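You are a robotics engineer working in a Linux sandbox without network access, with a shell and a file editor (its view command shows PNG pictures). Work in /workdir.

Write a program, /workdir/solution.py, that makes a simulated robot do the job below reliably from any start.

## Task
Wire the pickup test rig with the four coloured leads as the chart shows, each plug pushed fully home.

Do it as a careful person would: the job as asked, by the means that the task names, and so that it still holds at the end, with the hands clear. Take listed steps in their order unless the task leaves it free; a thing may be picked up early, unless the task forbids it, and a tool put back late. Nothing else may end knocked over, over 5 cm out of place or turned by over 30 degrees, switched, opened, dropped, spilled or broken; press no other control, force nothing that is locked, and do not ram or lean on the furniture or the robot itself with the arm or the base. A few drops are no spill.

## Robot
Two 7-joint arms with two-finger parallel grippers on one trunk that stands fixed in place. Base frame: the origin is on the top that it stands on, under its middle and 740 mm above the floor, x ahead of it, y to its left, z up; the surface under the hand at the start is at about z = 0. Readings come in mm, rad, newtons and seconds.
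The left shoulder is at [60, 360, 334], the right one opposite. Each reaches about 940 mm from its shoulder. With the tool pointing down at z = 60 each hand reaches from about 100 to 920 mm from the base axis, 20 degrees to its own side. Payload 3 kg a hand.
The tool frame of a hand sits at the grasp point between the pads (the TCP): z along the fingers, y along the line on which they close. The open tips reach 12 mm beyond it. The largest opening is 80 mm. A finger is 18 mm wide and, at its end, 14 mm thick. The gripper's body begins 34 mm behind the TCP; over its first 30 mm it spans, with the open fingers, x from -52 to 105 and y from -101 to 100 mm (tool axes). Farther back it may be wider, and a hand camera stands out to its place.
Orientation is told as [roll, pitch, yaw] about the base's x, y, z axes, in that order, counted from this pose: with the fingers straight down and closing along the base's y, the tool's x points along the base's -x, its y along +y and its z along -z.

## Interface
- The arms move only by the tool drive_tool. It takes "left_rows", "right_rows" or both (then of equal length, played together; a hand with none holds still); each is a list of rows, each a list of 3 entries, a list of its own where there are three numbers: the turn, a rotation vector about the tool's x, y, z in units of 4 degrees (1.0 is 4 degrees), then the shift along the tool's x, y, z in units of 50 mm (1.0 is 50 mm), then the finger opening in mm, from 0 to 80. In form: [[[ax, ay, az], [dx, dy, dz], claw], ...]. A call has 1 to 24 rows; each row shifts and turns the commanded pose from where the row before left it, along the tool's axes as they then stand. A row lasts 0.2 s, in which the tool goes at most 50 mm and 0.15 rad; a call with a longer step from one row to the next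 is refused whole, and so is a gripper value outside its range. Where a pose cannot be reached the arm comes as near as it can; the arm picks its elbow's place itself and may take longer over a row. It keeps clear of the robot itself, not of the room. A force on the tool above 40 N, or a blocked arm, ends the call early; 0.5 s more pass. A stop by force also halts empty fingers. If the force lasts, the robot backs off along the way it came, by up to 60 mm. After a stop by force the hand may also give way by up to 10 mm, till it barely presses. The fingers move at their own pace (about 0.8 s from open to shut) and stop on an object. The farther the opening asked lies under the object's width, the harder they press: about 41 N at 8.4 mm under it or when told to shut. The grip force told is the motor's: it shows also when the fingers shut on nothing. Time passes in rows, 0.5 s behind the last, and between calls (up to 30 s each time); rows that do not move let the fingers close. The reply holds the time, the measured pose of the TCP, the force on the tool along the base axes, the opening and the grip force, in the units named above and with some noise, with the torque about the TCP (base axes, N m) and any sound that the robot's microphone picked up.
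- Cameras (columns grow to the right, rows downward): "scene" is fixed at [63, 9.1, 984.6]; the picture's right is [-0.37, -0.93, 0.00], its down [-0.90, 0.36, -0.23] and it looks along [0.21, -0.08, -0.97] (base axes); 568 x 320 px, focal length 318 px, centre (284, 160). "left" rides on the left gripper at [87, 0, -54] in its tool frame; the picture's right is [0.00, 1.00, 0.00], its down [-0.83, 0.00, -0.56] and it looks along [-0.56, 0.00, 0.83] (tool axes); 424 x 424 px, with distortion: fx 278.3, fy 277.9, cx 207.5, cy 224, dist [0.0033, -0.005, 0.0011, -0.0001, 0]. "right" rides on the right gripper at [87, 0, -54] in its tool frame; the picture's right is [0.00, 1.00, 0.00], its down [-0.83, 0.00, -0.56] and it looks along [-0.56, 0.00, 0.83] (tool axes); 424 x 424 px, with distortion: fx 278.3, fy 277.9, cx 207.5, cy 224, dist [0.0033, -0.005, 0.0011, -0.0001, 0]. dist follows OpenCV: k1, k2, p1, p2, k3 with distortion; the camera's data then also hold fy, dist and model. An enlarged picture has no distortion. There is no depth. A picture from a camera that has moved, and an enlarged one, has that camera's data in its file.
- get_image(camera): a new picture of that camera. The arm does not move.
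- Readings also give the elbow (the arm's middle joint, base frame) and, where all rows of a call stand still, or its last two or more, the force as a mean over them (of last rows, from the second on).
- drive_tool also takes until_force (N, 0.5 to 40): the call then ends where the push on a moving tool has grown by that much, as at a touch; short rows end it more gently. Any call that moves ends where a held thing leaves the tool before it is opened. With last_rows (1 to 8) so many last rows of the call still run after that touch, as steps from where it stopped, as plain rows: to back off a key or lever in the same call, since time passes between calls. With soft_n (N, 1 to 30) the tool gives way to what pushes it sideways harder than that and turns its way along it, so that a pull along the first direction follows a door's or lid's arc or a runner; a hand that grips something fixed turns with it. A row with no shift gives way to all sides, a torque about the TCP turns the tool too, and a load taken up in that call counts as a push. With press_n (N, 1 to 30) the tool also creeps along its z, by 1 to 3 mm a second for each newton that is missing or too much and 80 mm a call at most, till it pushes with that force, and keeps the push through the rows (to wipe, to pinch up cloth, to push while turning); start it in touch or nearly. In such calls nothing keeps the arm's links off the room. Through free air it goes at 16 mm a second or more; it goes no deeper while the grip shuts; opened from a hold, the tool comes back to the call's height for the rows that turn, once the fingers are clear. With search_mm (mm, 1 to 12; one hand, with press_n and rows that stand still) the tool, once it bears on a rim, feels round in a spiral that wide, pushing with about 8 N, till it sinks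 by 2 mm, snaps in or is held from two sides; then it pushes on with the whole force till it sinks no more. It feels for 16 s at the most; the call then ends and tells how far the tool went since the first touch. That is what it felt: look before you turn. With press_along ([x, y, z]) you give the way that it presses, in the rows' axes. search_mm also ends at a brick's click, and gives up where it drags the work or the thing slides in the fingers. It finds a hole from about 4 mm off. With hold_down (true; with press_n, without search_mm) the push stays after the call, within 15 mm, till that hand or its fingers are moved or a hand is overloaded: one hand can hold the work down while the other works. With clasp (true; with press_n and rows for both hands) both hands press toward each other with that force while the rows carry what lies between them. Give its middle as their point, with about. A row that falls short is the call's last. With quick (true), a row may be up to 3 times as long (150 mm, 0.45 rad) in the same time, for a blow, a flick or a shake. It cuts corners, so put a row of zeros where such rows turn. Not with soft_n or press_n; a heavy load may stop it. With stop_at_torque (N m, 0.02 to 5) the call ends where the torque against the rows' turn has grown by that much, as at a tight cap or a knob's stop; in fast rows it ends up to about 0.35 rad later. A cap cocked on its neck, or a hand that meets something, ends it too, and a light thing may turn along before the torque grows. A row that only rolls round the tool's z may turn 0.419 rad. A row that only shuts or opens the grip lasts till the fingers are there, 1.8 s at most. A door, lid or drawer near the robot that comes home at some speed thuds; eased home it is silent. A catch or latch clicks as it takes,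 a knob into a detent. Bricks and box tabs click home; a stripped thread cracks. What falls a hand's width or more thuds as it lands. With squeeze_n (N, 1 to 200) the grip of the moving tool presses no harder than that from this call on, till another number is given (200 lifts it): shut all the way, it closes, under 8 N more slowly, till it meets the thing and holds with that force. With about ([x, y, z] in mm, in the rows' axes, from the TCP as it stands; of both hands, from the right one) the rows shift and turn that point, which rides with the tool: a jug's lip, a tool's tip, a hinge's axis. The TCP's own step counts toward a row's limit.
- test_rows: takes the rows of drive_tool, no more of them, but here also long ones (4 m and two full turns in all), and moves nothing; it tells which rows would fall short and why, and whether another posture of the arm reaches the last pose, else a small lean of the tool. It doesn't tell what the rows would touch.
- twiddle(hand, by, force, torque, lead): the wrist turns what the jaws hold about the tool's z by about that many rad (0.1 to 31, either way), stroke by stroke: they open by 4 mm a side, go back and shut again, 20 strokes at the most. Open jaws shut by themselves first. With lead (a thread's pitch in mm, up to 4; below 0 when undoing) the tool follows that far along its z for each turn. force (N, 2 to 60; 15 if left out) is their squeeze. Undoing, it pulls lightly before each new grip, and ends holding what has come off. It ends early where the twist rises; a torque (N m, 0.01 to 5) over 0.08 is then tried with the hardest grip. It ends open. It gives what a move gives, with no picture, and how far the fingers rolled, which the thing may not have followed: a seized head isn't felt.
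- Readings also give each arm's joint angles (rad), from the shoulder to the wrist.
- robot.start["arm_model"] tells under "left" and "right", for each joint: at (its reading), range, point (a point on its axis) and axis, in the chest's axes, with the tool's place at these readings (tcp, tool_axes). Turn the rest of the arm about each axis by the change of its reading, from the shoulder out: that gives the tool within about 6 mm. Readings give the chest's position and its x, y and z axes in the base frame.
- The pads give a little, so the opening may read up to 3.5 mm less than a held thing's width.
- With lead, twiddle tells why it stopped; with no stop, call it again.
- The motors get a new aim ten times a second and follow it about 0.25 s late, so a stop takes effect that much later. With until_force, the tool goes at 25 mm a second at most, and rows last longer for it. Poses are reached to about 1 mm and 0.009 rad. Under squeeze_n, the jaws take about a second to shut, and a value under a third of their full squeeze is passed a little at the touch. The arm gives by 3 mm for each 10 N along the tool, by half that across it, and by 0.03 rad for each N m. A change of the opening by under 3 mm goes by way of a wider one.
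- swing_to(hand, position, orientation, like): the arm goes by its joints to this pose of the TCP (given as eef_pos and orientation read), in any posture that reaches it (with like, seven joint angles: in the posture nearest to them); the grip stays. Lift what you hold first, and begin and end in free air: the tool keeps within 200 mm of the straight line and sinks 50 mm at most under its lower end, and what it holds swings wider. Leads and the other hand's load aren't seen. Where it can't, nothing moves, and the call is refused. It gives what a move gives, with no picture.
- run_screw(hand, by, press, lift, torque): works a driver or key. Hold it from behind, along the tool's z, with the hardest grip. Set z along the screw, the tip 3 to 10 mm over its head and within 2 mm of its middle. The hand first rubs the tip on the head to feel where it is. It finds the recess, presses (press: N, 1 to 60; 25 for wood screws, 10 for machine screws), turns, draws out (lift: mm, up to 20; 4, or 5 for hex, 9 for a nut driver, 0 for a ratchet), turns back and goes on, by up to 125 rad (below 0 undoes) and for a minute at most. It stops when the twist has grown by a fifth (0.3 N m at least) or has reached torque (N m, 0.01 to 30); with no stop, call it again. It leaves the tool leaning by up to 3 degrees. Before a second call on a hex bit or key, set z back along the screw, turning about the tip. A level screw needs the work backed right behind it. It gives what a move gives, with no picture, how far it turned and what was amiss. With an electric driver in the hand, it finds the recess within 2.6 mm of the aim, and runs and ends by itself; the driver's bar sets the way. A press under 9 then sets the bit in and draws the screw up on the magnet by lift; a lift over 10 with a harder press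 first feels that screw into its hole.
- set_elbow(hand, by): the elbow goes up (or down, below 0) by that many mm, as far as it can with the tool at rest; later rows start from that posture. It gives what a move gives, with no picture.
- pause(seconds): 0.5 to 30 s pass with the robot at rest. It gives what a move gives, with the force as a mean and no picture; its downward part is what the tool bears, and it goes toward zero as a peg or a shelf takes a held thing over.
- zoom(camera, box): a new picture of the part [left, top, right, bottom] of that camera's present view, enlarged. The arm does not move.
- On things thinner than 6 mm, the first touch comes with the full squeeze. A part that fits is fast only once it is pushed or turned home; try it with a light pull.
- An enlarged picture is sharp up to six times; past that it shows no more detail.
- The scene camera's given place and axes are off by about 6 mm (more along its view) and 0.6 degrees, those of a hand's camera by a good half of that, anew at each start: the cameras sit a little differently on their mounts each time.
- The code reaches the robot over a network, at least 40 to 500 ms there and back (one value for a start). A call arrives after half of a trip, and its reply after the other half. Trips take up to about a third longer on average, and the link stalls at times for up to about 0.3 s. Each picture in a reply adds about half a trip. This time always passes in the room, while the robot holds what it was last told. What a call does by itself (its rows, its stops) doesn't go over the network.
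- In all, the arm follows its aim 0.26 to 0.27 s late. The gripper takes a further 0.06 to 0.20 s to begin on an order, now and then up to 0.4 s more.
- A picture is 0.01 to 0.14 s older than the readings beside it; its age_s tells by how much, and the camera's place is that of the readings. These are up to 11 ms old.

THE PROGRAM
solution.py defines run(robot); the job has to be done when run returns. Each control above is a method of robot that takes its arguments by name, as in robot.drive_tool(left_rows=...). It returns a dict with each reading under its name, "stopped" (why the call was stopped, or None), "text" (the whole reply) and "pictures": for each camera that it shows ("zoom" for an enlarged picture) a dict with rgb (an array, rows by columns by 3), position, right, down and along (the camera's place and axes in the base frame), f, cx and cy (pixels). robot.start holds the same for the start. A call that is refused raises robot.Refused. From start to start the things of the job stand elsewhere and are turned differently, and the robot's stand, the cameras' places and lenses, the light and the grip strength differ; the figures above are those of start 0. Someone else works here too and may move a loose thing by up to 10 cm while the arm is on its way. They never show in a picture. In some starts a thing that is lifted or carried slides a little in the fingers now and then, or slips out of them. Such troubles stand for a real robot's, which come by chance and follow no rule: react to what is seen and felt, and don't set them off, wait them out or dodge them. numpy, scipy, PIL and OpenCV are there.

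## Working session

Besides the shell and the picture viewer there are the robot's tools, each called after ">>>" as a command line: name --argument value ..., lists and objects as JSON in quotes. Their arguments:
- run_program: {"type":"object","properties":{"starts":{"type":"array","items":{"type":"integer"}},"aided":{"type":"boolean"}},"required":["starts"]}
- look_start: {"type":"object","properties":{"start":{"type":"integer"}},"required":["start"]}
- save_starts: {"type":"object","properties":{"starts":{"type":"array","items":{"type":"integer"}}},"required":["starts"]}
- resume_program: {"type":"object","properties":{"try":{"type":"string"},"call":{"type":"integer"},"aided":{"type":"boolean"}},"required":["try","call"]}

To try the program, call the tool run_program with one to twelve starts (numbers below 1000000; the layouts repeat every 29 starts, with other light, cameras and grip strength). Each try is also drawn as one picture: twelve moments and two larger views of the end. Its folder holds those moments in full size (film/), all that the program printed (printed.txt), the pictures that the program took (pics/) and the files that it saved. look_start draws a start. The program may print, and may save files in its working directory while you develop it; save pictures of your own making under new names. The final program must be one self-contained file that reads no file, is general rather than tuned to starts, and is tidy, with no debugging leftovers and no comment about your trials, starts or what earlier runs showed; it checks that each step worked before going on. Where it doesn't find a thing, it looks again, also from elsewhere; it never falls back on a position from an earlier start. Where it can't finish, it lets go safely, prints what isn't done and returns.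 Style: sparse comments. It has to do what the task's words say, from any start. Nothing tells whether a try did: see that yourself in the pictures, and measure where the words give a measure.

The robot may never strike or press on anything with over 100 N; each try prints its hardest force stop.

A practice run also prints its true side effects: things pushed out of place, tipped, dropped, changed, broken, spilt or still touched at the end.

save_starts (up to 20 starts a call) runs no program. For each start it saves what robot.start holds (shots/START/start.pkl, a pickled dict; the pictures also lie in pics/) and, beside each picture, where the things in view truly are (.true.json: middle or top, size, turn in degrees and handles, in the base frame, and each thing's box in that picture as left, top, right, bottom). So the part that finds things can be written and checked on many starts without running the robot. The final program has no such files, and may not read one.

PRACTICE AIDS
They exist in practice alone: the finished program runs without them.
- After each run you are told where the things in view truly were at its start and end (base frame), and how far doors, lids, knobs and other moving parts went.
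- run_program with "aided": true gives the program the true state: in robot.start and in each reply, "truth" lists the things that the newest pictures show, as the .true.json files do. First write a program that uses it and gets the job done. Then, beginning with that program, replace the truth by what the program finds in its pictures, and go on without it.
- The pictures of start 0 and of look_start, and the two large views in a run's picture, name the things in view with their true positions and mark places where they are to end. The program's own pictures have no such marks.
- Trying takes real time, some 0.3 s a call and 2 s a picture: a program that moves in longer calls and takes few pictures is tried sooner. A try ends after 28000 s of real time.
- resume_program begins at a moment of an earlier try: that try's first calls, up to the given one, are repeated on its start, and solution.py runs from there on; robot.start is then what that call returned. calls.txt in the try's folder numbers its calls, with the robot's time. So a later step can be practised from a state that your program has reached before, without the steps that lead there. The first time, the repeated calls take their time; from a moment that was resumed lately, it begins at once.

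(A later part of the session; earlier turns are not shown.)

```bash
cd /workdir && cat src/h_job.py
```

```text
BARREL_TILT, SEAT_DEPTH = 23.0, 28.0
# How high a plug may look in its socket: if no snap was heard, if the hand tugged at its cable on leaving,
# after the snap, and when a further press moved nothing.
UNHEARD, TUGGED, SNAPPED, PRESSED_AGAIN = -np.inf, -50.0, 1.0, 6.0
# How a plug may be offered: the giver's lean, yaw and roll, and the side from which the taker comes.
OFFERS = [(15, 60, -15, -1), (15, 60, -30, -1), (15, 30, 0, -1), (15, 30, 15, -1), (60, -60, 30, 1)]


def barrel_pose(plug, holder_axes, way):
    """The tool pose that takes a barrel from behind while another hand holds the shaft."""
    return plug.at(-18), frame(turn(holder_axes[:, 2], way * BARREL_TILT) @ plug.axis, -plug.axis)


def by_barrel(colour):
    """A plug in the frame of a tool that has taken it from behind."""
    axis = turn(Y, -BARREL_TILT) @ Z
    return Plug(colour, 18 * axis, axis)


class Bench:
    """What is known of the rig and the leads, and the ways to find out more."""

    def __init__(self, robot):
        self.bot = Bot(robot)
        self.wiring, self.seated, self.serves, self.high = {}, {}, {}, {}
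        self.tolerance = {}

    @property
    def rig(self):
        return self.bot.rig

    def view_rig(self, hand, attempt):
        """Finds the rig roughly and takes pictures of its sockets from several sides."""
        side = hand.side
        for x, y in ((400, -60 + 70 * side), (400, -60), (470, -60), (330, -60), (400, -200), (400, 100)):
            hand.go(np.array([x, y, 300.0 + 40 * attempt]), upright(0, 34))
            views = [hand.look()]
            table = level_grid(np.arange(140.0, 320, 2), np.arange(y - 150.0, y + 150, 2), 0)
            hand.camera.grey = np.median(views[0].sample(views[0].rgb, table).reshape(-1, 3), 0)
            self.bot.rig = find_rig(views[0]) or self.rig
            if self.rig:
                break
        else:
            raise Trouble("the rig was not found")
        for along, yaw, pitch, distance in ((-40, 35, 25, 175), (50, -40, -5, 190), (0, -110, 15, 170)):
            target = self.rig.to_base([0, along + (30 + 50 * attempt) * side, SOCKET_Z])
            poses = [hand.aiming(target, distance + more, upright(yaw * side, pitch)) for more in (0, 25, 50)]
            with contextlib.suppress(Trouble):
                hand.go(*min(poses, key=lambda pose: hand.posture(*pose)[0] + pose[0][2] / 15))
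                views.append(hand.look(target, 105))
        hand.park()
        return views + [hand.look(self.rig.to_base([0, along, SOCKET_Z]), 110) for along in (-110, 130)]

    def locate_rig(self):
        views = []
        for attempt in range(3):
            for hand in self.bot.hands:
                with contextlib.suppress(Trouble):
                    views += self.view_rig(hand, attempt)
                hand.park()
            rig = self.rig and calibrate(views, self.rig)
            if rig:
                break
        else:
            raise Trouble("the sockets of the rig were not found")
        self.bot.rig = rig
        for hand in self.bot.hands:
            self.serves[hand] = [k for k in range(len(SOCKET_Y)) if all(
                hand.posture(*self.over(k, by_barrel(None), height))[0] < 4 for height in (115, -SEAT_DEPTH))]

    def learn_wiring(self):
        for hand in (self.bot.right, self.bot.left):
            middle = 0.0
            for back, height, elsewhere in ((30, 360, -140), (30, 360, 140), (10, 390, 0), (60, 340, 0)):
                with contextlib.suppress(Trouble):
                    hand.go(self.rig.to_base([-back, middle, height]), upright(self.rig.yaw, -18))
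                    seen = chart_middle(hand.look(), self.rig)
                    if seen is not None and abs(seen - middle) < 30:
                        halves = chart_points(self.rig, seen + np.array([125, -125]), [150])[0]
                        self.wiring = read_chart(*(chart_labels(hand.look(half, 150), self.rig, seen, side)
                                                   for half, side in zip(halves, (1, -1)))) or {}
                    middle = elsewhere if seen is None else seen
                if self.wiring:
                    return hand.park()
            hand.park()
        raise Trouble("the chart could not be read")

    def home(self, k):
        colour = next(colour for colour, sockets in self.wiring.items() if k in sockets)
        return Plug(colour, self.rig.sockets[k] * [1, 1, 0] + HOME_Z * Z, -Z)

    def over(self, k, held, height):
        """The tool pose that has a held plug upright, with its tip this high over a socket."""
        axes = upright(self.rig.yaw, np.degrees(np.arctan2(-held.axis[0], held.axis[2])))
        return self.rig.sockets[k] + height * Z - axes @ held.at(TIP), axes

    def free(self, colour):
        return [k for k in self.wiring[colour] if k not in self.seated]

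    def anchor(self, colour):
        """Where the cable leaves a seated plug of a lead, or None."""
        return next((plug.at(TAIL) for plug in self.seated.values() if plug.colour == colour), None)

    def givers(self, colour):
        return [hand for hand in self.bot.hands if set(self.free(colour)) & set(self.serves[hand.other])]

    def look_at_socket(self, k):
        """How high the plug in a socket stands as seen from close by, or None."""
        hand, home = self.bot.left if self.rig.sockets[k][1] > -60 else self.bot.right, self.home(k)
        height = None
        for yaw in (0, -100 * hand.side):
            if height is None:
                with contextlib.suppress(Trouble):
                    hand.go(*hand.aiming(home.at(BARREL_REAR), 280, upright(yaw)))
                    height = standing_height(home, [hand.look(home.middle, 50)])
        hand.park()
        return height

    def inspect(self):
        """Looks which of the plugs put in so far are there, and which of those stand too high."""
        self.high = {}
        for box in ([0, 1, 2], [3, 4, 5, 6], [7]):
            if self.tolerance.keys() & box:
                sockets = self.rig.sockets[box]
                views = [hand.look(sockets.mean(0) + 20 * Z, np.ptp(sockets[:, 1]) / 2 + 40) for hand in self.bot.hands]
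                for k in self.tolerance.keys() & box:
                    height = standing_height(self.home(k), views)
                    if (height is None) == (k in self.seated) or (height or 0) > self.tolerance[k]:
                        height = self.look_at_socket(k)
                    self.seated.pop(k, None)
                    if height is not None:
                        self.seated[k] = self.home(k)
                        if height > self.tolerance[k]:
                            self.high[k] = height

    def plugs_in(self, view, colour):
        """Candidates in one view, leaving out the seated plugs and the arms' bases."""
        balls = np.vstack([hand.arm.balls(hand.joints[None])[0, :5] - [0, 0, 0, 15] for hand in self.bot.hands]
                          + [[*plug.at(BARREL_MIDDLE), 16] for plug in self.seated.values()])

        def allowed(points):
            sight = unit(points - view.eye)
            aside = np.linalg.norm(np.cross(sight[:, None], balls[:, :3] - view.eye), axis=-1)
            nearer = sight @ (balls[:, :3] - view.eye).T < np.linalg.norm(points - view.eye, axis=-1, keepdims=True)
            return ~((aside < balls[:, 3]) & nearer).any(1)

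        if colour not in view.plugs:
            view.plugs[colour] = lying_plugs(view, colour, allowed) if self.free(colour) else []
        return view.plugs[colour]

    def neighbours(self, plug, view):
        """The other plugs that a view shows, and the seated ones."""
        found = [other for colour in COLOURS for other in self.plugs_in(view, colour) if other.score > 0.55]
        line = [plug.at(BARREL_MIDDLE), view.at_height(view.project(plug.at(BARREL_MIDDLE)), BARREL_R) - 0.01 * Z]
        found = [other for other in found if segment_distance(other.at(BARREL_MIDDLE), *line) > 11]
        return found + list(self.seated.values())

    def find(self, colour, wide):
        """The loose plugs of a lead in a wide view from each hand, each with its enlarged views."""
        guesses = [place_in_depth(plug, view, wide, self.rig) for view in wide for plug in self.plugs_in(view, colour)]
        found, tried, count = [], list(self.seated.values()), len(self.free(colour))
        for guess in sorted(guesses, key=lambda plug: -plug.score)[:8]:
            sure = sum(plug.score > 0.75 for plug, _ in found)
            if sure < count and not any(guess.same_as(other) for other in tried):
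                views = [hand.look(guess.middle, 50) for hand in self.bot.hands]
                plug = refine_loose(guess, views, self.rig, 2.5)
                known = [other for other, _ in found] + list(self.seated.values())
                if plug.score > 0.5 and abs(plug.axis[2]) < 0.85 and not any(plug.same_as(other) for other in known):
                    found.append((plug, views))
                tried += [guess, plug]
        found.sort(key=lambda item: -item[0].score)
        return [item for item in found[:count] if item[0].score > found[0][0].score - 0.2]


class Job(Bench):
    def __init__(self, robot):
        super().__init__(robot)
        self.misses = []
        self.setbacks = collections.Counter()

    def missed(self, plug):
        """The hands that failed to take a plug where it lies."""
        return [hand for hand, other in self.misses if plug.same_as(other)]

    def choose(self, found, wide, alone=False):
        """The best grasp on the plugs found, with that plug's views. Alone, other loose plugs are left out."""
        options = []
        for plug, views in found:
            view = min(wide, key=lambda view: np.linalg.norm((view.eye - plug.middle)[:2]))
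            hands = [] if self.missed(plug) else self.givers(plug.colour)
            others = list(self.seated.values()) if alone else self.neighbours(plug, view)
            grasp = plan_grasp(shaft_grips(plug), hands, others, view)
            if grasp and grasp.cost < 8 + 2 * (self.setbacks[plug.colour] % 9):
                # The plug that lies nearer to the boxes goes first, so that the easier one is left.
                options.append((grasp.cost + min(self.rig.distance(plug.middle), 90) / 30, grasp, views))
        return min(options, key=lambda option: option[0])[1:] if options else None

    def hover(self, grasp):
        """Brings the fingers over a grip, and straight down for the last part, so as not to sweep through cables."""
        hand = grasp.hand
        tcp, axes = hand.aim
        if np.linalg.norm((tcp - grasp.tcp)[:2]) > 20 or angle_between(axes, grasp.axes) > 20:
            hand.clear_out()
            hand.go(grasp.overhead, grasp.axes, grasp.joints)
        if hand.claw != grasp.opening:
            hand.set_claw(grasp.opening)
        if hand.aim[0][2] > grasp.tcp[2] + HOVER + 20:
            hand.edge(grasp.tcp + HOVER * Z, grasp.axes)

    def look_again(self, grasp, far_views, grips):
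        """Looks at a plug from right above it and plans the grasp anew, unless a box is in the line of sight."""
        hand, plug = grasp.hand, grasp.plug
        self.hover(grasp)
        view = hand.look(plug.middle, 75)
        if refine(plug, [view], 2 * np.eye(3)[:2], 0.05 * np.cross(Z, plug.axis)).score < 0.4:
            if self.rig.hides(plug.at(BARREL_MIDDLE), view.eye):
                return grasp
            raise Trouble("the plug is not where it was seen")
        plug = refine_loose(plug, [view, view] + far_views, self.rig, 1.5)
        plug = refine(plug, [view], np.eye(3)[:2], 0.03 * np.cross(Z, plug.axis), 4, 1.3)
        grasp = plan_grasp(grips(plug), [hand], self.neighbours(plug, view), view)
        if not grasp:
            raise Trouble("there is no room for the fingers")
        return grasp

    def close_on(self, grasp, entry):
        """Comes down at an entry, slides from there to the grip and tells whether the fingers got hold of it."""
        hand, slide = grasp.hand, (grasp.tcp - entry) * [1, 1, 0]
        hand.edge(entry + max(17, 60 - entry[2]) * Z, grasp.axes)
        touched = hand.sink(entry[2])
        if (touched or hand.force[2] > 2) and not grasp.lengthwise:
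            hand.shift(0.8 * Z)
        if hand.pose[0][2] > entry[2] + grasp.leeway:
            return False
        if slide.any() and hand.shift(slide, 4, until_force=5) and np.linalg.norm(hand.pose[0] - grasp.tcp) > 5:
            return False
        hand.set_claw(grasp.grip.width - 5 if grasp.lengthwise else 0)
        if hand.holds(grasp.grip.width):
            return True
        hand.set_claw(grasp.opening)
        return False

    def take(self, grasp):
        """Grips from above, or else from beyond the plug's tip, which pushes an overhanging cable aside."""
        self.hover(grasp)
        if self.close_on(grasp, grasp.tcp):
            return
        beyond = Grasp(self.rig, grasp.grip._replace(along=grasp.grip.along + 34))
        lies_flat = abs(grasp.plug.axis[2]) < 0.05 and grasp.plug.middle[2] < 12
        room = lies_flat and not grasp.lengthwise and beyond.clearance(self.rig, self.seated.values()) > 2
        aside = (beyond.tcp - grasp.tcp) * [1, 1, 0]
        if not (room and grasp.hand.rise(beyond.tcp[2] + HOVER, aside) and self.close_on(grasp, beyond.tcp)):
            raise Trouble("the fingers did not get hold of the lead")

    def lift(self, hand, colour):
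        anchor = self.anchor(colour)
        toward = np.zeros(3) if anchor is None else (anchor - hand.aim[0]) * [1, 1, 0]
        slack = unit(toward) * np.clip(np.linalg.norm(toward) - 230, 0, 80)
        force = min(5 + 2 * self.setbacks[colour], 11)
        if not (hand.rise(130, force=force) and hand.rise(aside=slack, force=force)) or hand.held_back:
            hand.put_down()
            raise Trouble("the lead is caught")
        if not hand.holds(2 * SHAFT_R):
            raise Trouble("the plug slipped out")

    def open_spot(self, plug, grasp, view):
        """How far to carry what a grasp holds so that the plug comes to lie where it can be picked up."""
        spots = level_grid(self.rig.origin[0] - np.arange(110.0, 211, 25), np.arange(-275.0, 151, 25), 7).reshape(-1, 3)
        others, anchor = self.neighbours(plug, view), self.anchor(plug.colour)
        ways = (spots - plug.middle) * [1, 1, 0]
        lengths = np.linalg.norm(ways, axis=1)
        around = spots[:, None] + level_grid(*[np.arange(-40.0, 41, 4)] * 2, 0).reshape(-1, 3)
        cost = lengths / 70 + np.maximum(45 - lengths, 0) / 5 + np.maximum(230 - spots[:, 0], 0) / 50
        cost += sum(15 * ramp(view.sample(view.map(colour), around), 0.3, 0.8).mean(1)
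                    for colour in COLOURS if colour != plug.colour)
        cost += sum(np.maximum(55 - other.distance(spots), 0) / 12 for other in others)
        cost += sum(np.maximum(165 - other.distance(spots), 0) / 50 for other in self.seated.values())
        if anchor is not None:
< truncated lines 281-311 >
...ed mate."""
        view, seated = wide[0], plug in self.seated.values()
        others = self.neighbours(plug, view)
        missed, grips = self.missed(plug), functools.partial(barrel_grips, rig=self.rig)
        for hands in ([hand.other for hand in missed], self.bot.hands) if close and len(missed) < 2 else ():
            grasp = plan_grasp(grips(plug), hands, others, view)
            if grasp and grasp.cost < 14:
                self.misses.append((grasp.hand, plug))
                grasp = self.look_again(grasp, close, grips)
                return self.carry(grasp, plug, self.open_spot(plug, grasp, view))
        self.misses.clear()
        path = trace_cable(plug, wide, self.rig, CABLE_LENGTH if seated else 220)
        grasp = plan_grasp(cable_grips(plug.colour, path[:10:-1] if seated else path), self.bot.hands,
                           others + [plug], view)
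        if not grasp:
            raise Trouble(f"the {plug.colour} cable cannot be gripped")
        if seated:
            plug = Plug(plug.colour, path[-1], path[-1] - path[-3])
        self.carry(grasp, plug, self.open_spot(plug, grasp, view))

    def station(self, giver, held, toward):
        """Where to hand a plug over, and from which side: easy for both arms and within the cable's reach."""
        side, options, random = giver.side, [], np.random.default_rng(self.setbacks.total())
        anchor = self.anchor(held.colour)
        for back, y, (lean, yaw, roll, way) in itertools.product((130, 170), range(-200, 101, 50), OFFERS):
            pose = (np.array([self.rig.origin[0] - back, y, 235.0]),
                    turn(Z, yaw * side) @ turn(Y, roll) @ upright(-90 * side, -lean))
            cost = abs(y - toward) / 120 + max(0, 250 - pose[0][0]) / 80
            if anchor is not None:
                span = np.linalg.norm(held.in_base(*pose).at(TAIL - 50) - anchor - 50 * Z)
                cost += (max(0, span - 200) / 35) ** 2
            options.append((cost + random.uniform(0, min(self.setbacks[held.colour], 2)), pose, way * side))
        best, bound = None, np.inf
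        for cost, pose, way in sorted(options, key=lambda option: option[0]):
            if cost + 0.4 > bound:
                break
            strain, joints = giver.posture(*pose)
            if cost + strain < bound:
                goal, axes = barrel_pose(held.in_base(*pose), pose[1], way)
                cost += strain + giver.other.posture(goal - 70 * axes[:, 2], axes, other=joints)[0]
                if cost < bound:
                    best, bound = (pose, way), cost
        if best is None:
            raise Trouble("there is no place to hand the plug over")
        return best

    def hand_over(self, giver, held, toward):
        """The two grips close at right angles, so that together they centre and align the plug."""
        taker = giver.other
        pose, way = self.station(giver, held, toward)
        giver.go(*pose, tether=self.anchor(held.colour))
        if not giver.holds(2 * SHAFT_R):
            raise Trouble("the plug slipped out")
        plug = held.in_base(*giver.pose)
        goal, axes = barrel_pose(plug, giver.pose[1], way)
        taker.go(goal - 70 * axes[:, 2], axes)
        taker.set_claw(38)
        taker.edge(goal - 40 * axes[:, 2], axes)
        taker.shift(40 * axes[:, 2], 5, until_force=8)
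        if (goal - taker.pose[0]) @ axes[:, 2] < 5:
            taker.set_claw(0)
        if not taker.holds(2 * BARREL_R):
            taker.set_claw(38)
            taker.shift(-80 * axes[:, 2], 20)
            raise Trouble("the plug was not handed over")
        held = plug.in_fingers(*taker.pose)
        giver.set_claw(36)
        taker.shift(-80 * axes[:, 2], 20)
        giver.park()
        return held

    def depth(self, hand, held):
        return SOCKET_Z - held.in_base(*hand.pose).at(TIP)[2]

    def withdraw(self, hand, k):
        """Leaves a seated plug; tells whether that went without a tug at its cable."""
        hand.back_off(35)
        tugged, ends = hand.force[2] < -4, self.wiring[self.seated[k].colour]
        if all(end in self.seated for end in ends) and (SOCKET_Y[ends].mean() - SOCKET_Y[k]) * hand.side < 0:
            # The cable may run round the outer finger; a step toward its other end leads out of that bight.
            hand.shift(self.rig.axes @ [5, -40 * hand.side, 0], 10, until_force=4)
        return hand.rise(aside=-25 * X) and not tugged

    def push_home(self, hand, held, k, snapped=False):
        """Presses till the plug snaps in, with a new grip if it jams, and lets go."""
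        for tries_left in (2, 1, 0):
            for _ in range(3):
                snapped |= hand.press(18, 14, soft_n=1)
                if hand.force[2] > 15:
                    break
            hand.set_claw(20)
            if snapped or not tries_left:
                break
            hand.edge(*self.over(k, held, -min(self.depth(hand, held), 18)))
            hand.set_claw(0)
        self.misses.clear()
        self.seated[k] = self.home(k)
        self.tolerance[k] = SNAPPED if snapped else PRESSED_AGAIN if self.tolerance[k] > UNHEARD else UNHEARD
        if not self.withdraw(hand, k):
            self.tolerance[k] = min(self.tolerance[k], TUGGED)

    def plug_in(self, hand, held, k):
        self.tolerance[k] = UNHEARD
        hand.edge(*self.over(k, held, 6))
        hand.shift(-20 * Z, 4, until_force=5)
        snapped = self.depth(hand, held) < 7 and hand.press(16, 10, search_mm=7)
        if self.depth(hand, held) < 7:
            hand.edge(*self.over(k, held, 40))
            raise Trouble("the plug did not find the socket")
        self.push_home(hand, held, k, snapped)

    def insert(self, hand, held, k):
        hand.go(*self.over(k, held, 115), tether=self.anchor(held.colour))
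        if not hand.holds(2 * BARREL_R):
            raise Trouble("the plug slipped out")
        hand.edge(*self.over(k, held, 40))
        self.plug_in(hand, held, k)

    def feel_tip(self, hand, held, k):
        """Corrects a held plug's place in the fingers by touching the socket's nut with its tip."""
        tcp, axes = self.over(k, held, 14)
        errors = []
        for aside in (-4.5, 4.5):
            hand.edge(tcp + aside * X - 3 * Z, axes)
            hand.shift(-18 * Z, 2, until_force=2)
            errors.append(self.depth(hand, held))
            hand.edge(tcp, axes)
        return Plug(held.colour, held.at(-max((error for error in errors if error < 4), default=0)), held.axis)

    def rake(self, hand, held, k, far):
        """Sweeps cables off a socket with a plug's tip: all round, or from behind to beyond the boxes' front."""
        room = min(box_distance(self.rig.to_rig(self.rig.sockets[k]), RIG_BOXES[3:]) - 5, 28)
        if not far:
            for way in (room * X, -28 * X, 15 * Y, -15 * Y):
                hand.edge(*self.over(k, held, 1.6))
                hand.shift(self.rig.axes @ way, 6, until_force=2.5)
            return
        tcp, axes = self.over(k, held, 40)
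        hand.edge(tcp, axes)
        hand.edge(tcp + room * self.rig.axes[:, 0], axes)
        hand.shift(-38 * Z, 4, until_force=2.5)
        hand.shift(self.rig.axes @ [-room - 90, np.clip(60 - SOCKET_Y[k], -30, 30), 0], 6, until_force=6)
        hand.shift(45 * Z, 10, until_force=4)
        hand.edge(tcp, axes)

    def free_socket(self, hand, held, k):
        """Draws out a plug that stands on a cable and tries anew. Against a loop of its own cable it is laid down."""
        del self.seated[k]
        hand.edge(*self.over(k, held, 14))
        remedy = self.setbacks[k] % 3
        if remedy == 2:
            return self.lay_down(hand, held.colour)
        held = self.feel_tip(hand, held, k)
        self.rake(hand, held, k, far=remedy == 0)
        self.plug_in(hand, held, k)

    def reseat(self, k):
        """Takes a plug that is not home by the barrel and pushes it in, if need be after clearing the socket."""
        held = by_barrel(self.seated[k].colour)
        tcp, axes = self.over(k, held, max(self.high[k], 5) - SEAT_DEPTH)
        hands = [hand for hand in self.bot.hands if k in self.serves[hand]]
        hand = hands[self.setbacks[k] % len(hands)]
        hand.go(tcp - 35 * axes[:, 2] + 110 * Z, axes)
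        hand.set_claw(24)
        hand.edge(tcp - 35 * axes[:, 2], axes)
        hand.shift(35 * axes[:, 2], 5, until_force=8)
        hand.set_claw(0)
        if not hand.holds(2 * BARREL_R):
            hand.set_claw(24)
            hand.back_off(35)
            raise Trouble("the seated plug could not be gripped")
        if self.tolerance[k] == UNHEARD:
            return self.free_socket(hand, held, k)
        if self.high[k] > PRESSED_AGAIN:
            self.tolerance[k] = UNHEARD
        self.push_home(hand, held, k)

    def wire(self, grasp, views):
        """Puts one plug into a free socket of its lead."""
        giver, colour = grasp.hand, grasp.plug.colour
        try:
            grasp = self.look_again(grasp, views, shaft_grips)
            self.take(grasp)
        except Trouble:
            self.misses.append((giver, grasp.plug))
            raise
        held = grasp.plug.in_fingers(*giver.pose)
        k = min(set(self.free(colour)) & set(self.serves[giver.other]),
                key=lambda k: abs(self.rig.sockets[k][1] - grasp.plug.at(TAIL - 60)[1]))
        self.lift(giver, colour)
        held = self.hand_over(giver, held, (grasp.tcp[1] + self.rig.sockets[k][1]) / 2)
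        self.insert(giver.other, held, k)

    def fetch(self, colour, found):
        """Looks for a lead from elsewhere; takes a plug if that shows a way, else moves one into the open."""
        if found:
            x, y = self.rig.origin[0] - 110, np.mean([plug.middle[1] for plug, _ in found])
        else:
            places = [(-110, self.rig.sockets[self.wiring[colour], 1].mean()), (-50, -330), (-180, -60), (-50, 150)]
            ahead, y = places[self.setbacks[colour] % len(places)]
            x = self.rig.origin[0] + ahead
        hand = self.bot.left if y > -60 else self.bot.right
        hand.go(np.array([max(x + 30, 280), np.clip(y, -260, 200), 330]), upright(0, 20))
        wide = [hand.look(np.array([x, y, 0]), 260), hand.other.look()]
        found = self.find(colour, wide) or found
        mates = [(plug, None) for plug in self.seated.values() if plug.colour == colour]
        ends = found + mates if self.setbacks[colour] > (8 if found else 1) else found
        if not ends:
            raise Trouble(f"no {colour} plug was found")
        plug, close = ends[self.setbacks[colour] % len(ends)]
        target, radius = (plug.at(TAIL - 40), 170) if close else (plug.middle - 60 * X, 230)
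        views = [hand.look(target, radius), hand.other.look(target, radius)]
        hand.park()
        choice = self.choose(found, wide[:1])
        if choice:
            return self.wire(*choice)
        self.relocate(plug, close, views + [hand.look(target, radius)])
        self.setbacks[colour] += 1

    def unblock(self, found, wide, leads):
        """A grasp on a plug of another lead that lies in the way of those found, or None."""
        for colour in leads if self.choose(found, wide, alone=True) else []:
            close = [item for item in self.find(colour, wide)
                     if any(item[0].distance(plug.at(24)) < 35 for plug, _ in found)]
            choice = self.choose(close, wide)
            if choice:
                return choice
        return None

    def step(self, leads):
        """Works on the first of the leads."""
        wide = [hand.look(self.rig.to_base([-140, 40 * hand.side, 0]), 230) for hand in self.bot.hands]
        colour = leads[0]
        try:
            found = self.find(colour, wide)
            choice = self.choose(found, wide) or self.unblock(found, wide, leads[1:])
            if choice:
                colour = choice[0].plug.colour
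                self.wire(*choice)
            else:
                self.fetch(colour, found)
        except Trouble as trouble:
            print(f"The {colour} lead needs another try: {trouble}.")
            self.setbacks[colour] += 1
        self.recover(colour)

    def lay_down(self, hand, colour):
        if hand.rise() and not hand.held_back:
            tcp, anchor = hand.aim[0], self.anchor(colour)
            poses = [(np.array([self.rig.origin[0] - back, y, 60.0]), upright(yaw, -25 * hand.holds(2 * BARREL_R)))
                     for back in (130, 170) for y in (-170, -90, -10, 70) for yaw in range(-135, 181, 45)]
            near = tcp if anchor is None else anchor
            spot, axes = min(poses, key=lambda pose: hand.posture(*pose)[0] + np.linalg.norm(pose[0] - near) / 100)
            hand.go(spot * [1, 1, 0] + TRAVEL_Z * Z, axes, hand.posture(spot, axes)[1], anchor)
        hand.put_down()

    def recover(self, colour=None):
        """Lays down what the hands hold and parks them."""
        for attempt in range(5):
            with contextlib.suppress(Trouble):
                for hand in sorted(self.bot.hands, key=lambda hand: hand.loaded):
                    if attempt and not hand.parked:
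                        hand.sidestep()
                    if hand.loaded and attempt < 3:
                        self.lay_down(hand, colour)
                    elif hand.loaded:
                        hand.put_down()
                    hand.park()
                return
        raise Trouble("the arms could not get clear")

    def run(self):
        for hand in self.bot.hands:
            hand.claw = 80.0
            hand.shift(np.array([-20, 0, max(10, 380 - hand.pose[0][2])]), 45)
            hand.park()
        self.locate_rig()
        self.learn_wiring()
        for _ in range(90):
            high = [k for k in self.high if self.setbacks[k] < 8]
            leads = [colour for colour in COLOURS if self.free(colour) and self.setbacks[colour] < 27]
            if high:
                print(f"The plug in {SOCKET_NAMES[high[0]]} may not be home and is pressed again.")
                with contextlib.suppress(Trouble):
                    self.reseat(high[0])
                self.setbacks[high[0]] += 1
                self.recover(self.home(high[0]).colour)
            elif leads:
                self.step(sorted(leads, key=lambda colour: self.setbacks[colour] // 9))
            else:
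                break
            self.inspect()

    def report(self):
        missing = [f"the {colour} plug in {SOCKET_NAMES[k]}" for colour, sockets in self.wiring.items()
                   for k in sockets if k not in self.seated or k in self.high]
        if not self.wiring:
            print("Not done: no lead is wired.")
        else:
            print(f"Not done: {', '.join(missing)}." if missing else "All plugs are home.")


def run(robot):
    job = Job(robot)
    try:
        job.run()
    except Exception as trouble:
        print(f"Stopped: {trouble}.")
        with contextlib.suppress(Trouble):
            job.recover()
    job.report()
```

>>> run_program --starts '[1064,1065,1066,1067,1068,1069,1070,1071,1072,1073,1074,1075]' --aided false

```text
start 1064: the program ran to its end; ended at 572 s after 354 calls; force stops 0; side effects: none; picture: runs/060_start1064/film.png
truly, at the start (base frame, mm): red patch lead middle [242.0, 126.0, 3.0]; red jack plug middle [175.0, 8.0, 7.0], turned 166.0 degrees; red jack plug middle [212.0, -7.0, 7.0], turned -44.0 degrees; yellow patch lead middle [337.0, 85.0, 3.0]; yellow jack plug middle [284.0, -40.0, 7.0], turned 168.0 degrees; yellow jack plug middle [322.0, -52.0, 7.0], turned 172.0 degrees; blue patch lead middle [268.0, -351.0, 3.0]; blue jack plug middle [215.0, -224.0, 7.0], turned 5.0 degrees; blue jack plug middle [254.0, -214.0, 7.0], turned -1.0 degrees; white patch lead middle [330.0, -291.0, 3.0]; white jack plug middle [297.0, -158.0, 7.0], turned -3.0 degrees; white jack plug middle [337.0, -154.0, 7.0], turned -2.0 degrees; wiring chart middle [617.0, -116.0, 133.0], turned -92.0 degrees; pickup cover middle [385.0, 355.0, 17.0], turned -90.0 degrees
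truly, at the end (base frame, mm): red patch lead middle [363.0, 30.0, 81.0]; red jack plug middle [410.0, -109.0, 51.0], turned 6.0 degrees; red jack plug middle [410.0, 150.0, 51.0], turned 92.0 degrees; yellow patch lead middle [369.0, -16.0, 66.0]; yellow jack plug middle [410.0, -151.0, 51.0], turned 6.0 degrees; yellow jack plug middle [410.0, 90.0, 51.0], turned 94.0 degrees; blue patch lead middle [345.0, -56.0, 114.0]; blue jack plug middle [410.0, 30.0, 51.0], turned 113.0 degrees; blue jack plug middle [410.0, -67.0, 51.0], turned 89.0 degrees; white patch lead middle [343.0, -265.0, 111.0]; white jack plug middle [410.0, -193.0, 51.0], turned 172.0 degrees; white jack plug middle [410.0, -290.0, 51.0], turned 84.0 degrees
All plugs are home.

start 1065: the program ran to its end; ended at 1075 s after 683 calls; force stops 2, the hardest at 40 N; side effects: none; picture: runs/060_start1065/film.png
truly, at the start (base frame, mm): red patch lead middle [209.0, 125.0, 3.0]; red jack plug middle [219.0, -12.0, 7.0], turned -160.0 degrees; red jack plug middle [258.0, -3.0, 7.0], turned -10.0 degrees; yellow patch lead middle [326.0, 117.0, 3.0]; yellow jack plug middle [314.0, -19.0, 7.0], turned -170.0 degrees; yellow jack plug middle [354.0, -17.0, 7.0], turned -164.0 degrees; blue patch lead middle [297.0, -320.0, 3.0]; blue jack plug middle [211.0, -209.0, 7.0], turned 22.0 degrees; blue jack plug middle [257.0, -193.0, 7.0], turned -44.0 degrees; white patch lead middle [348.0, -267.0, 4.0]; white jack plug middle [312.0, -138.0, 7.0], turned -161.0 degrees; white jack plug middle [357.0, -127.0, 7.0], turned -175.0 degrees; wiring chart middle [604.0, -63.0, 133.0], turned -93.0 degrees
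truly, at the end (base frame, mm): red patch lead middle [369.0, 31.0, 70.0]; red jack plug middle [410.0, -109.0, 51.0], turned -5.0 degrees; red jack plug middle [410.0, 150.0, 51.0], turned 91.0 degrees; yellow patch lead middle [415.0, -54.0, 74.0]; yellow jack plug middle [410.0, 90.0, 52.0], turned 97.0 degrees; yellow jack plug middle [410.0, -151.0, 51.0], turned -79.0 degrees; blue patch lead middle [346.0, -50.0, 121.0]; blue jack plug middle [410.0, 30.0, 51.0], turned 137.0 degrees; blue jack plug middle [410.0, -67.0, 51.0], turned 93.0 degrees; white patch lead middle [453.0, -273.0, 75.0]; white jack plug middle [410.0, -193.0, 51.0], turned 93.0 degrees; white jack plug middle [410.0, -290.0, 51.0], turned 49.0 degrees
The yellow lead needs another try: the fingers did not get hold of the lead.
The white lead needs another try: the fingers did not get hold of the lead.
The yellow lead needs another try: the plug is not where it was seen.
The yellow lead needs another try: the plug is not where it was seen.
The plug in selector IN C may not be home and is pressed again.
All plugs are home.

start 1066: the program ran to its end; ended at 836 s after 398 calls; force stops 0; side effects: none; picture: runs/060_start1066/film.png
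truly, at the start (base frame, mm): red patch lead middle [193.0, 119.0, 3.0]; red jack plug middle [190.0, -18.0, 7.0], turned -166.0 degrees; red jack plug middle [230.0, -13.0, 7.0], turned -15.0 degrees; yellow patch lead middle [282.0, 124.0, 3.0]; yellow jack plug middle [276.0, -13.0, 7.0], turned -168.0 degrees; yellow jack plug middle [315.0, -9.0, 7.0], turned -161.0 degrees; blue patch lead middle [210.0, -286.0, 3.0]; blue jack plug middle [190.0, -150.0, 7.0], turned -9.0 degrees; blue jack plug middle [231.0, -152.0, 7.0], turned 179.0 degrees; white patch lead middle [274.0, -314.0, 4.0]; white jack plug middle [316.0, -187.0, 7.0], turned -27.0 degrees; white jack plug middle [354.0, -199.0, 7.0], turned -26.0 degrees; wiring chart middle [607.0, -138.0, 133.0], turned -91.0 degrees
truly, at the end (base frame, mm): red patch lead middle [364.0, 29.0, 75.0]; red jack plug middle [410.0, -109.0, 51.0], turned -9.0 degrees; red jack plug middle [410.0, 150.0, 51.0], turned 87.0 degrees; yellow patch lead middle [371.0, -17.0, 65.0]; yellow jack plug middle [410.0, -151.0, 51.0], turned 6.0 degrees; yellow jack plug middle [410.0, 90.0, 51.0], turned 93.0 degrees; blue patch lead middle [343.0, -48.0, 110.0]; blue jack plug middle [410.0, 30.0, 51.0], turned 140.0 degrees; blue jack plug middle [410.0, -67.0, 51.0], turned 84.0 degrees; white patch lead middle [347.0, -257.0, 134.0]; white jack plug middle [410.0, -290.0, 51.0], turned 80.0 degrees; white jack plug middle [410.0, -193.0, 51.0], turned 46.0 degrees
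All plugs are home.

start 1067: the program ran to its end; ended at 763 s after 392 calls; force stops 0; side effects: none; picture: runs/060_start1067/film.png
truly, at the start (base frame, mm): red patch lead middle [213.0, 94.0, 3.0]; red jack plug middle [173.0, -37.0, 7.0], turned 178.0 degrees; red jack plug middle [212.0, -43.0, 7.0], turned -31.0 degrees; yellow patch lead middle [329.0, 113.0, 3.0]; yellow jack plug middle [294.0, -16.0, 7.0], turned 170.0 degrees; yellow jack plug middle [333.0, -26.0, 7.0], turned 176.0 degrees; blue patch lead middle [242.0, -318.0, 3.0]; blue jack plug middle [210.0, -184.0, 7.0], turned -4.0 degrees; blue jack plug middle [250.0, -181.0, 7.0], turned -10.0 degrees; white patch lead middle [355.0, -339.0, 3.0]; white jack plug middle [302.0, -216.0, 7.0], turned 19.0 degrees; white jack plug middle [339.0, -201.0, 7.0], turned 17.0 degrees; wiring chart middle [612.0, -17.0, 133.0], turned -88.0 degrees; pickup cover middle [385.0, 355.0, 17.0], turned -90.0 degrees; pole piece board middle [325.0, 355.0, 7.0], turned -90.0 degrees
truly, at the end (base frame, mm): red patch lead middle [363.0, 29.0, 78.0]; red jack plug middle [410.0, -109.0, 51.0], turned 9.0 degrees; red jack plug middle [410.0, 150.0, 51.0], turned 90.0 degrees; yellow patch lead middle [369.0, -18.0, 65.0]; yellow jack plug middle [410.0, -151.0, 51.0], turned 9.0 degrees; yellow jack plug middle [410.0, 90.0, 51.0], turned 94.0 degrees; blue patch lead middle [343.0, -40.0, 138.0]; blue jack plug middle [410.0, 30.0, 51.0], turned 82.0 degrees; blue jack plug middle [410.0, -67.0, 51.0], turned 88.0 degrees; white patch lead middle [346.0, -249.0, 138.0]; white jack plug middle [410.0, -193.0, 51.0], turned 152.0 degrees; white jack plug middle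 [410.0, -290.0, 51.0], turned 88.0 degrees
All plugs are home.

start 1068: the program ran to its end; ended at 700 s after 413 calls; force stops 0; side effects: none; picture: runs/060_start1068/film.png
truly, at the start (base frame, mm): red patch lead middle [277.0, 89.0, 3.0]; red jack plug middle [202.0, -26.0, 7.0], turned 164.0 degrees; red jack plug middle [238.0, -42.0, 7.0], turned -53.0 degrees; yellow patch lead middle [342.0, 141.0, 4.0]; yellow jack plug middle [301.0, 14.0, 7.0], turned 169.0 degrees; yellow jack plug middle [340.0, 4.0, 7.0], turned 172.0 degrees; blue patch lead middle [263.0, -298.0, 3.0]; blue jack plug middle [203.0, -175.0, 7.0], turned 9.0 degrees; blue jack plug middle [241.0, -163.0, 7.0], turned 2.0 degrees; white patch lead middle [347.0, -357.0, 3.0]; white jack plug middle [319.0, -230.0, 7.0], turned 12.0 degrees; white jack plug middle [358.0, -220.0, 7.0], turned -22.0 degrees; wiring chart middle [597.0, -121.0, 133.0], turned -96.0 degrees; pickup cover middle [385.0, 355.0, 17.0], turned -90.0 degrees; pole piece board middle [325.0, 355.0, 7.0], turned -90.0 degrees
truly, at the end (base frame, mm): red patch lead middle [374.0, 26.0, 86.0]; red jack plug middle [410.0, 150.0, 51.0], turned 90.0 degrees; red jack plug middle [410.0, -109.0, 51.0], turned 104.0 degrees; yellow patch lead middle [361.0, -16.0, 57.0]; yellow jack plug middle [410.0, -151.0, 51.0], turned 21.0 degrees; yellow jack plug middle [410.0, 90.0, 51.0], turned 93.0 degrees; blue patch lead middle [342.0, -45.0, 117.0]; blue jack plug middle [410.0, 30.0, 51.0], turned 136.0 degrees; blue jack plug middle [410.0, -67.0, 51.0], turned 89.0 degrees; white patch lead middle [348.0, -270.0, 119.0]; white jack plug middle [410.0, -290.0, 51.0],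 turned 87.0 degrees; white jack plug middle [410.0, -193.0, 51.0], turned 51.0 degrees
All plugs are home.

start 1069: the program ran to its end; ended at 632 s after 387 calls; force stops 0; side effects: none; picture: runs/060_start1069/film.png
truly, at the start (base frame, mm): red patch lead middle [161.0, 112.0, 3.0]; red jack plug middle [205.0, -17.0, 7.0], turned -146.0 degrees; red jack plug middle [240.0, 1.0, 7.0], turned 4.0 degrees; yellow patch lead middle [265.0, 109.0, 3.0]; yellow jack plug middle [307.0, -22.0, 7.0], turned -147.0 degrees; yellow jack plug middle [343.0, -4.0, 7.0], turned -141.0 degrees; blue patch lead middle [291.0, -286.0, 3.0]; blue jack plug middle [201.0, -183.0, 7.0], turned 22.0 degrees; blue jack plug middle [234.0, -161.0, 7.0], turned 13.0 degrees; white patch lead middle [334.0, -436.0, 3.0]; white jack plug middle [311.0, -301.0, 8.0], turned 113.0 degrees; white jack plug middle [351.0, -300.0, 7.0], turned 97.0 degrees; wiring chart middle [628.0, -55.0, 133.0], turned -93.0 degrees
truly, at the end (base frame, mm): red patch lead middle [358.0, -21.0, 91.0]; red jack plug middle [410.0, -159.0, 51.0], turned 14.0 degrees; red jack plug middle [410.0, 100.0, 51.0], turned 86.0 degrees; yellow patch lead middle [372.0, -76.0, 80.0]; yellow jack plug middle [410.0, 40.0, 51.0], turned 89.0 degrees; yellow jack plug middle [410.0, -201.0, 51.0], turned 136.0 degrees; blue patch lead middle [344.0, -99.0, 112.0]; blue jack plug middle [410.0, -20.0, 51.0], turned 140.0 degrees; blue jack plug middle [410.0, -117.0, 51.0], turned 92.0 degrees; white patch lead middle [352.0, -304.0, 146.0]; white jack plug middle [410.0, -340.0, 51.0], turned 84.0 degrees; white jack plug middle [410.0, -243.0, 51.0], turned 54.0 degrees
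All plugs are home.

start 1070: the program ran to its end; ended at 993 s after 619 calls; force stops 0; side effects: none; picture: runs/060_start1070/film.png
truly, at the start (base frame, mm): red patch lead middle [257.0, 53.0, 3.0]; red jack plug middle [214.0, -77.0, 7.0], turned 177.0 degrees; red jack plug middle [253.0, -83.0, 7.0], turned -120.0 degrees; yellow patch lead middle [285.0, 107.0, 5.0]; yellow jack plug middle [338.0, -20.0, 7.0], turned -155.0 degrees; yellow jack plug middle [357.0, -6.0, 7.0], turned -156.0 degrees; blue patch lead middle [245.0, -342.0, 3.0]; blue jack plug middle [217.0, -207.0, 7.0], turned -5.0 degrees; blue jack plug middle [257.0, -205.0, 7.0], turned -11.0 degrees; white patch lead middle [337.0, -357.0, 3.0]; white jack plug middle [306.0, -224.0, 7.0], turned -3.0 degrees; white jack plug middle [346.0, -221.0, 7.0], turned -3.0 degrees; wiring chart middle [616.0, -95.0, 133.0], turned -95.0 degrees
truly, at the end (base frame, mm): red patch lead middle [379.0, -49.0, 80.0]; red jack plug middle [410.0, -159.0, 51.0], turned 132.0 degrees; red jack plug middle [410.0, 100.0, 51.0], turned -89.0 degrees; yellow patch lead middle [382.0, -84.0, 89.0]; yellow jack plug middle [410.0, 40.0, 51.0], turned 106.0 degrees; yellow jack plug middle [410.0, -201.0, 51.0], turned 174.0 degrees; blue patch lead middle [348.0, -102.0, 107.0]; blue jack plug middle [410.0, -20.0, 51.0], turned -177.0 degrees; blue jack plug middle [410.0, -117.0, 51.0], turned 86.0 degrees; white patch lead middle [342.0, -309.0, 107.0]; white jack plug middle [410.0, -340.0, 51.0], turned 86.0 degrees; white jack plug middle [410.0, -243.0, 51.0], turned 43.0 degrees
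The plug in selector IN B may not be home and is pressed again.
The plug in selector IN B may not be home and is pressed again.
The plug in BRIDGE pickup may not be home and is pressed again.
All plugs are home.

start 1071: the program ran to its end; ended at 714 s after 387 calls; force stops 0; side effects: none; picture: runs/060_start1071/film.png
truly, at the start (base frame, mm): red patch lead middle [134.0, 104.0, 3.0]; red jack plug middle [192.0, -20.0, 7.0], turned -140.0 degrees; red jack plug middle [225.0, 2.0, 7.0], turned 10.0 degrees; yellow patch lead middle [318.0, 138.0, 3.0]; yellow jack plug middle [327.0, 1.0, 7.0], turned -161.0 degrees; yellow jack plug middle [366.0, 10.0, 7.0], turned -155.0 degrees; blue patch lead middle [271.0, -299.0, 3.0]; blue jack plug middle [188.0, -190.0, 7.0], turned 20.0 degrees; blue jack plug middle [223.0, -170.0, 7.0], turned 14.0 degrees; white patch lead middle [373.0, -375.0, 3.0]; white jack plug middle [307.0, -264.0, 7.0], turned 33.0 degrees; white jack plug middle [339.0, -240.0, 7.0], turned -12.0 degrees; wiring chart middle [609.0, -28.0, 133.0], turned -92.0 degrees; pickup cover middle [385.0, 355.0, 17.0], turned -90.0 degrees
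truly, at the end (base frame, mm): red patch lead middle [359.0, 30.0, 83.0]; red jack plug middle [410.0, -109.0, 51.0], turned -3.0 degrees; red jack plug middle [410.0, 150.0, 51.0], turned 93.0 degrees; yellow patch lead middle [374.0, -27.0, 77.0]; yellow jack plug middle [410.0, 90.0, 51.0], turned 99.0 degrees; yellow jack plug middle [410.0, -151.0, 51.0], turned 148.0 degrees; blue patch lead middle [342.0, -41.0, 134.0]; blue jack plug middle [410.0, 30.0, 51.0], turned 72.0 degrees; blue jack plug middle [410.0, -67.0, 51.0], turned 94.0 degrees; white patch lead middle [345.0, -239.0, 142.0]; white jack plug middle [410.0, -193.0, 51.0], turned 132.0 degrees; white jack plug middle [410.0, -290.0, 51.0], turned 88.0 degrees
All plugs are home.

start 1072: the program ran to its end; ended at 580 s after 353 calls; force stops 0; side effects: none; picture: runs/060_start1072/film.png
truly, at the start (base frame, mm): red patch lead middle [239.0, 181.0, 3.0]; red jack plug middle [220.0, 46.0, 7.0], turned -173.0 degrees; red jack plug middle [259.0, 46.0, 7.0], turned -23.0 degrees; yellow patch lead middle [350.0, 132.0, 3.0]; yellow jack plug middle [303.0, 8.0, 7.0], turned 164.0 degrees; yellow jack plug middle [341.0, -6.0, 7.0], turned 170.0 degrees; blue patch lead middle [198.0, -187.0, 3.0]; blue jack plug middle [191.0, -50.0, 7.0], turned -14.0 degrees; blue jack plug middle [231.0, -54.0, 7.0], turned -20.0 degrees; white patch lead middle [275.0, -330.0, 3.0]; white jack plug middle [294.0, -195.0, 7.0], turned -24.0 degrees; white jack plug middle [332.0, -206.0, 7.0], turned -24.0 degrees; wiring chart middle [602.0, -141.0, 133.0], turned -96.0 degrees
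truly, at the end (base frame, mm): red patch lead middle [366.0, 26.0, 82.0]; red jack plug middle [410.0, -109.0, 51.0], turned 8.0 degrees; red jack plug middle [410.0, 150.0, 51.0], turned 87.0 degrees; yellow patch lead middle [366.0, -18.0, 66.0]; yellow jack plug middle [410.0, -151.0, 51.0], turned 23.0 degrees; yellow jack plug middle [410.0, 90.0, 51.0], turned 91.0 degrees; blue patch lead middle [345.0, -50.0, 108.0]; blue jack plug middle [410.0, 30.0, 51.0], turned 158.0 degrees; blue jack plug middle [410.0, -67.0, 51.0], turned 91.0 degrees; white patch lead middle [346.0, -258.0, 134.0]; white jack plug middle [410.0, -290.0, 51.0], turned 88.0 degrees; white jack plug middle [410.0, -193.0, 51.0], turned 46.0 degrees
All plugs are home.

start 1073: the program ran to its end; ended at 814 s after 505 calls; force stops 0; side effects: none; picture: runs/060_start1073/film.png
truly, at the start (base frame, mm): red patch lead middle [102.0, 62.0, 3.0]; red jack plug middle [156.0, -63.0, 7.0], turned -141.0 degrees; red jack plug middle [190.0, -42.0, 7.0], turned 9.0 degrees; yellow patch lead middle [330.0, 149.0, 3.0]; yellow jack plug middle [279.0, 22.0, 7.0], turned 173.0 degrees; yellow jack plug middle [318.0, 12.0, 7.0], turned 179.0 degrees; blue patch lead middle [281.0, -370.0, 5.0]; blue jack plug middle [206.0, -256.0, 7.0], turned 28.0 degrees; blue jack plug middle [238.0, -239.0, 7.0], turned 24.0 degrees; white patch lead middle [283.0, -360.0, 6.0]; white jack plug middle [283.0, -230.0, 8.0], turned 172.0 degrees; white jack plug middle [316.0, -227.0, 7.0], turned 161.0 degrees; wiring chart middle [612.0, -164.0, 133.0], turned -91.0 degrees
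truly, at the end (base frame, mm): red patch lead middle [361.0, 12.0, 123.0]; red jack plug middle [410.0, -109.0, 51.0], turned -90.0 degrees; red jack plug middle [410.0, 150.0, 51.0], turned -50.0 degrees; yellow patch lead middle [361.0, -19.0, 77.0]; yellow jack plug middle [410.0, -151.0, 51.0], turned 26.0 degrees; yellow jack plug middle [410.0, 90.0, 51.0], turned 88.0 degrees; blue patch lead middle [359.0, -65.0, 113.0]; blue jack plug middle [410.0, 30.0, 51.0], turned -74.0 degrees; blue jack plug middle [410.0, -67.0, 51.0], turned -85.0 degrees; white patch lead middle [351.0, -246.0, 140.0]; white jack plug middle [410.0, -193.0, 51.0], turned -145.0 degrees; white jack plug middle [410.0, -290.0, 51.0], turned -93.0 degrees
The white lead needs another try: there is no room for the fingers.
The white lead needs another try: there is no room for the fingers.
All plugs are home.

start 1074: the program ran to its end; ended at 658 s after 409 calls; force stops 0; side effects: none; picture: runs/060_start1074/film.png
truly, at the start (base frame, mm): red patch lead middle [163.0, 44.0, 3.0]; red jack plug middle [139.0, -91.0, 7.0], turned -175.0 degrees; red jack plug middle [179.0, -92.0, 7.0], turned -24.0 degrees; yellow patch lead middle [348.0, 126.0, 3.0]; yellow jack plug middle [300.0, 1.0, 7.0], turned 164.0 degrees; yellow jack plug middle [337.0, -12.0, 7.0], turned 170.0 degrees; blue patch lead middle [236.0, -269.0, 3.0]; blue jack plug middle [219.0, -133.0, 7.0], turned -10.0 degrees; blue jack plug middle [259.0, -134.0, 7.0], turned -16.0 degrees; white patch lead middle [347.0, -304.0, 3.0]; white jack plug middle [303.0, -178.0, 7.0], turned 14.0 degrees; white jack plug middle [341.0, -166.0, 7.0], turned 13.0 degrees; wiring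 chart middle [629.0, 18.0, 133.0], turned -91.0 degrees
truly, at the end (base frame, mm): red patch lead middle [363.0, 12.0, 129.0]; red jack plug middle [410.0, -109.0, 51.0], turned -94.0 degrees; red jack plug middle [410.0, 150.0, 51.0], turned -57.0 degrees; yellow patch lead middle [368.0, -24.0, 88.0]; yellow jack plug middle [410.0, 90.0, 51.0], turned 94.0 degrees; yellow jack plug middle [410.0, -151.0, 51.0], turned 116.0 degrees; blue patch lead middle [398.0, -100.0, 103.0]; blue jack plug middle [410.0, 30.0, 51.0], turned 122.0 degrees; blue jack plug middle [410.0, -67.0, 51.0], turned 91.0 degrees; white patch lead middle [344.0, -239.0, 130.0]; white jack plug middle [410.0, -193.0, 51.0], turned 153.0 degrees; white jack plug middle [410.0, -290.0, 51.0], turned 85.0 degrees
The plug in selector IN B may not be home and is pressed again.
All plugs are home.

start 1075: the program ran to its end; ended at 762 s after 450 calls; force stops 0; side effects: none; picture: runs/060_start1075/film.png
truly, at the start (base frame, mm): red patch lead middle [208.0, 126.0, 3.0]; red jack plug middle [175.0, -7.0, 7.0], turned -179.0 degrees; red jack plug middle [214.0, -11.0, 7.0], turned -29.0 degrees; yellow patch lead middle [361.0, 108.0, 3.0]; yellow jack plug middle [324.0, -10.0, 7.0], turned 153.0 degrees; yellow jack plug middle [358.0, -31.0, 7.0], turned -62.0 degrees; blue patch lead middle [266.0, -348.0, 3.0]; blue jack plug middle [204.0, -226.0, 7.0], turned 10.0 degrees; blue jack plug middle [242.0, -213.0, 7.0], turned 4.0 degrees; white patch lead middle [331.0, -311.0, 3.0]; white jack plug middle [310.0, -176.0, 7.0], turned -7.0 degrees; white jack plug middle [350.0, -175.0, 7.0], turned -7.0 degrees; wiring chart middle [597.0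, -196.0, 133.0], turned -92.0 degrees
truly, at the end (base frame, mm): red patch lead middle [359.0, 29.0, 92.0]; red jack plug middle [410.0, -109.0, 51.0], turned 2.0 degrees; red jack plug middle [410.0, 150.0, 51.0], turned 89.0 degrees; yellow patch lead middle [367.0, -18.0, 87.0]; yellow jack plug middle [410.0, 90.0, 51.0], turned 93.0 degrees; yellow jack plug middle [410.0, -151.0, 51.0], turned 100.0 degrees; blue patch lead middle [346.0, -48.0, 135.0]; blue jack plug middle [410.0, 30.0, 51.0], turned 102.0 degrees; blue jack plug middle [410.0, -67.0, 51.0], turned 90.0 degrees; white patch lead middle [341.0, -255.0, 112.0]; white jack plug middle [410.0, -290.0, 51.0], turned 89.0 degrees; white jack plug middle [410.0, -193.0, 51.0], turned 61.0 degrees
The yellow lead needs another try: the lead slipped out.
All plugs are home.
```

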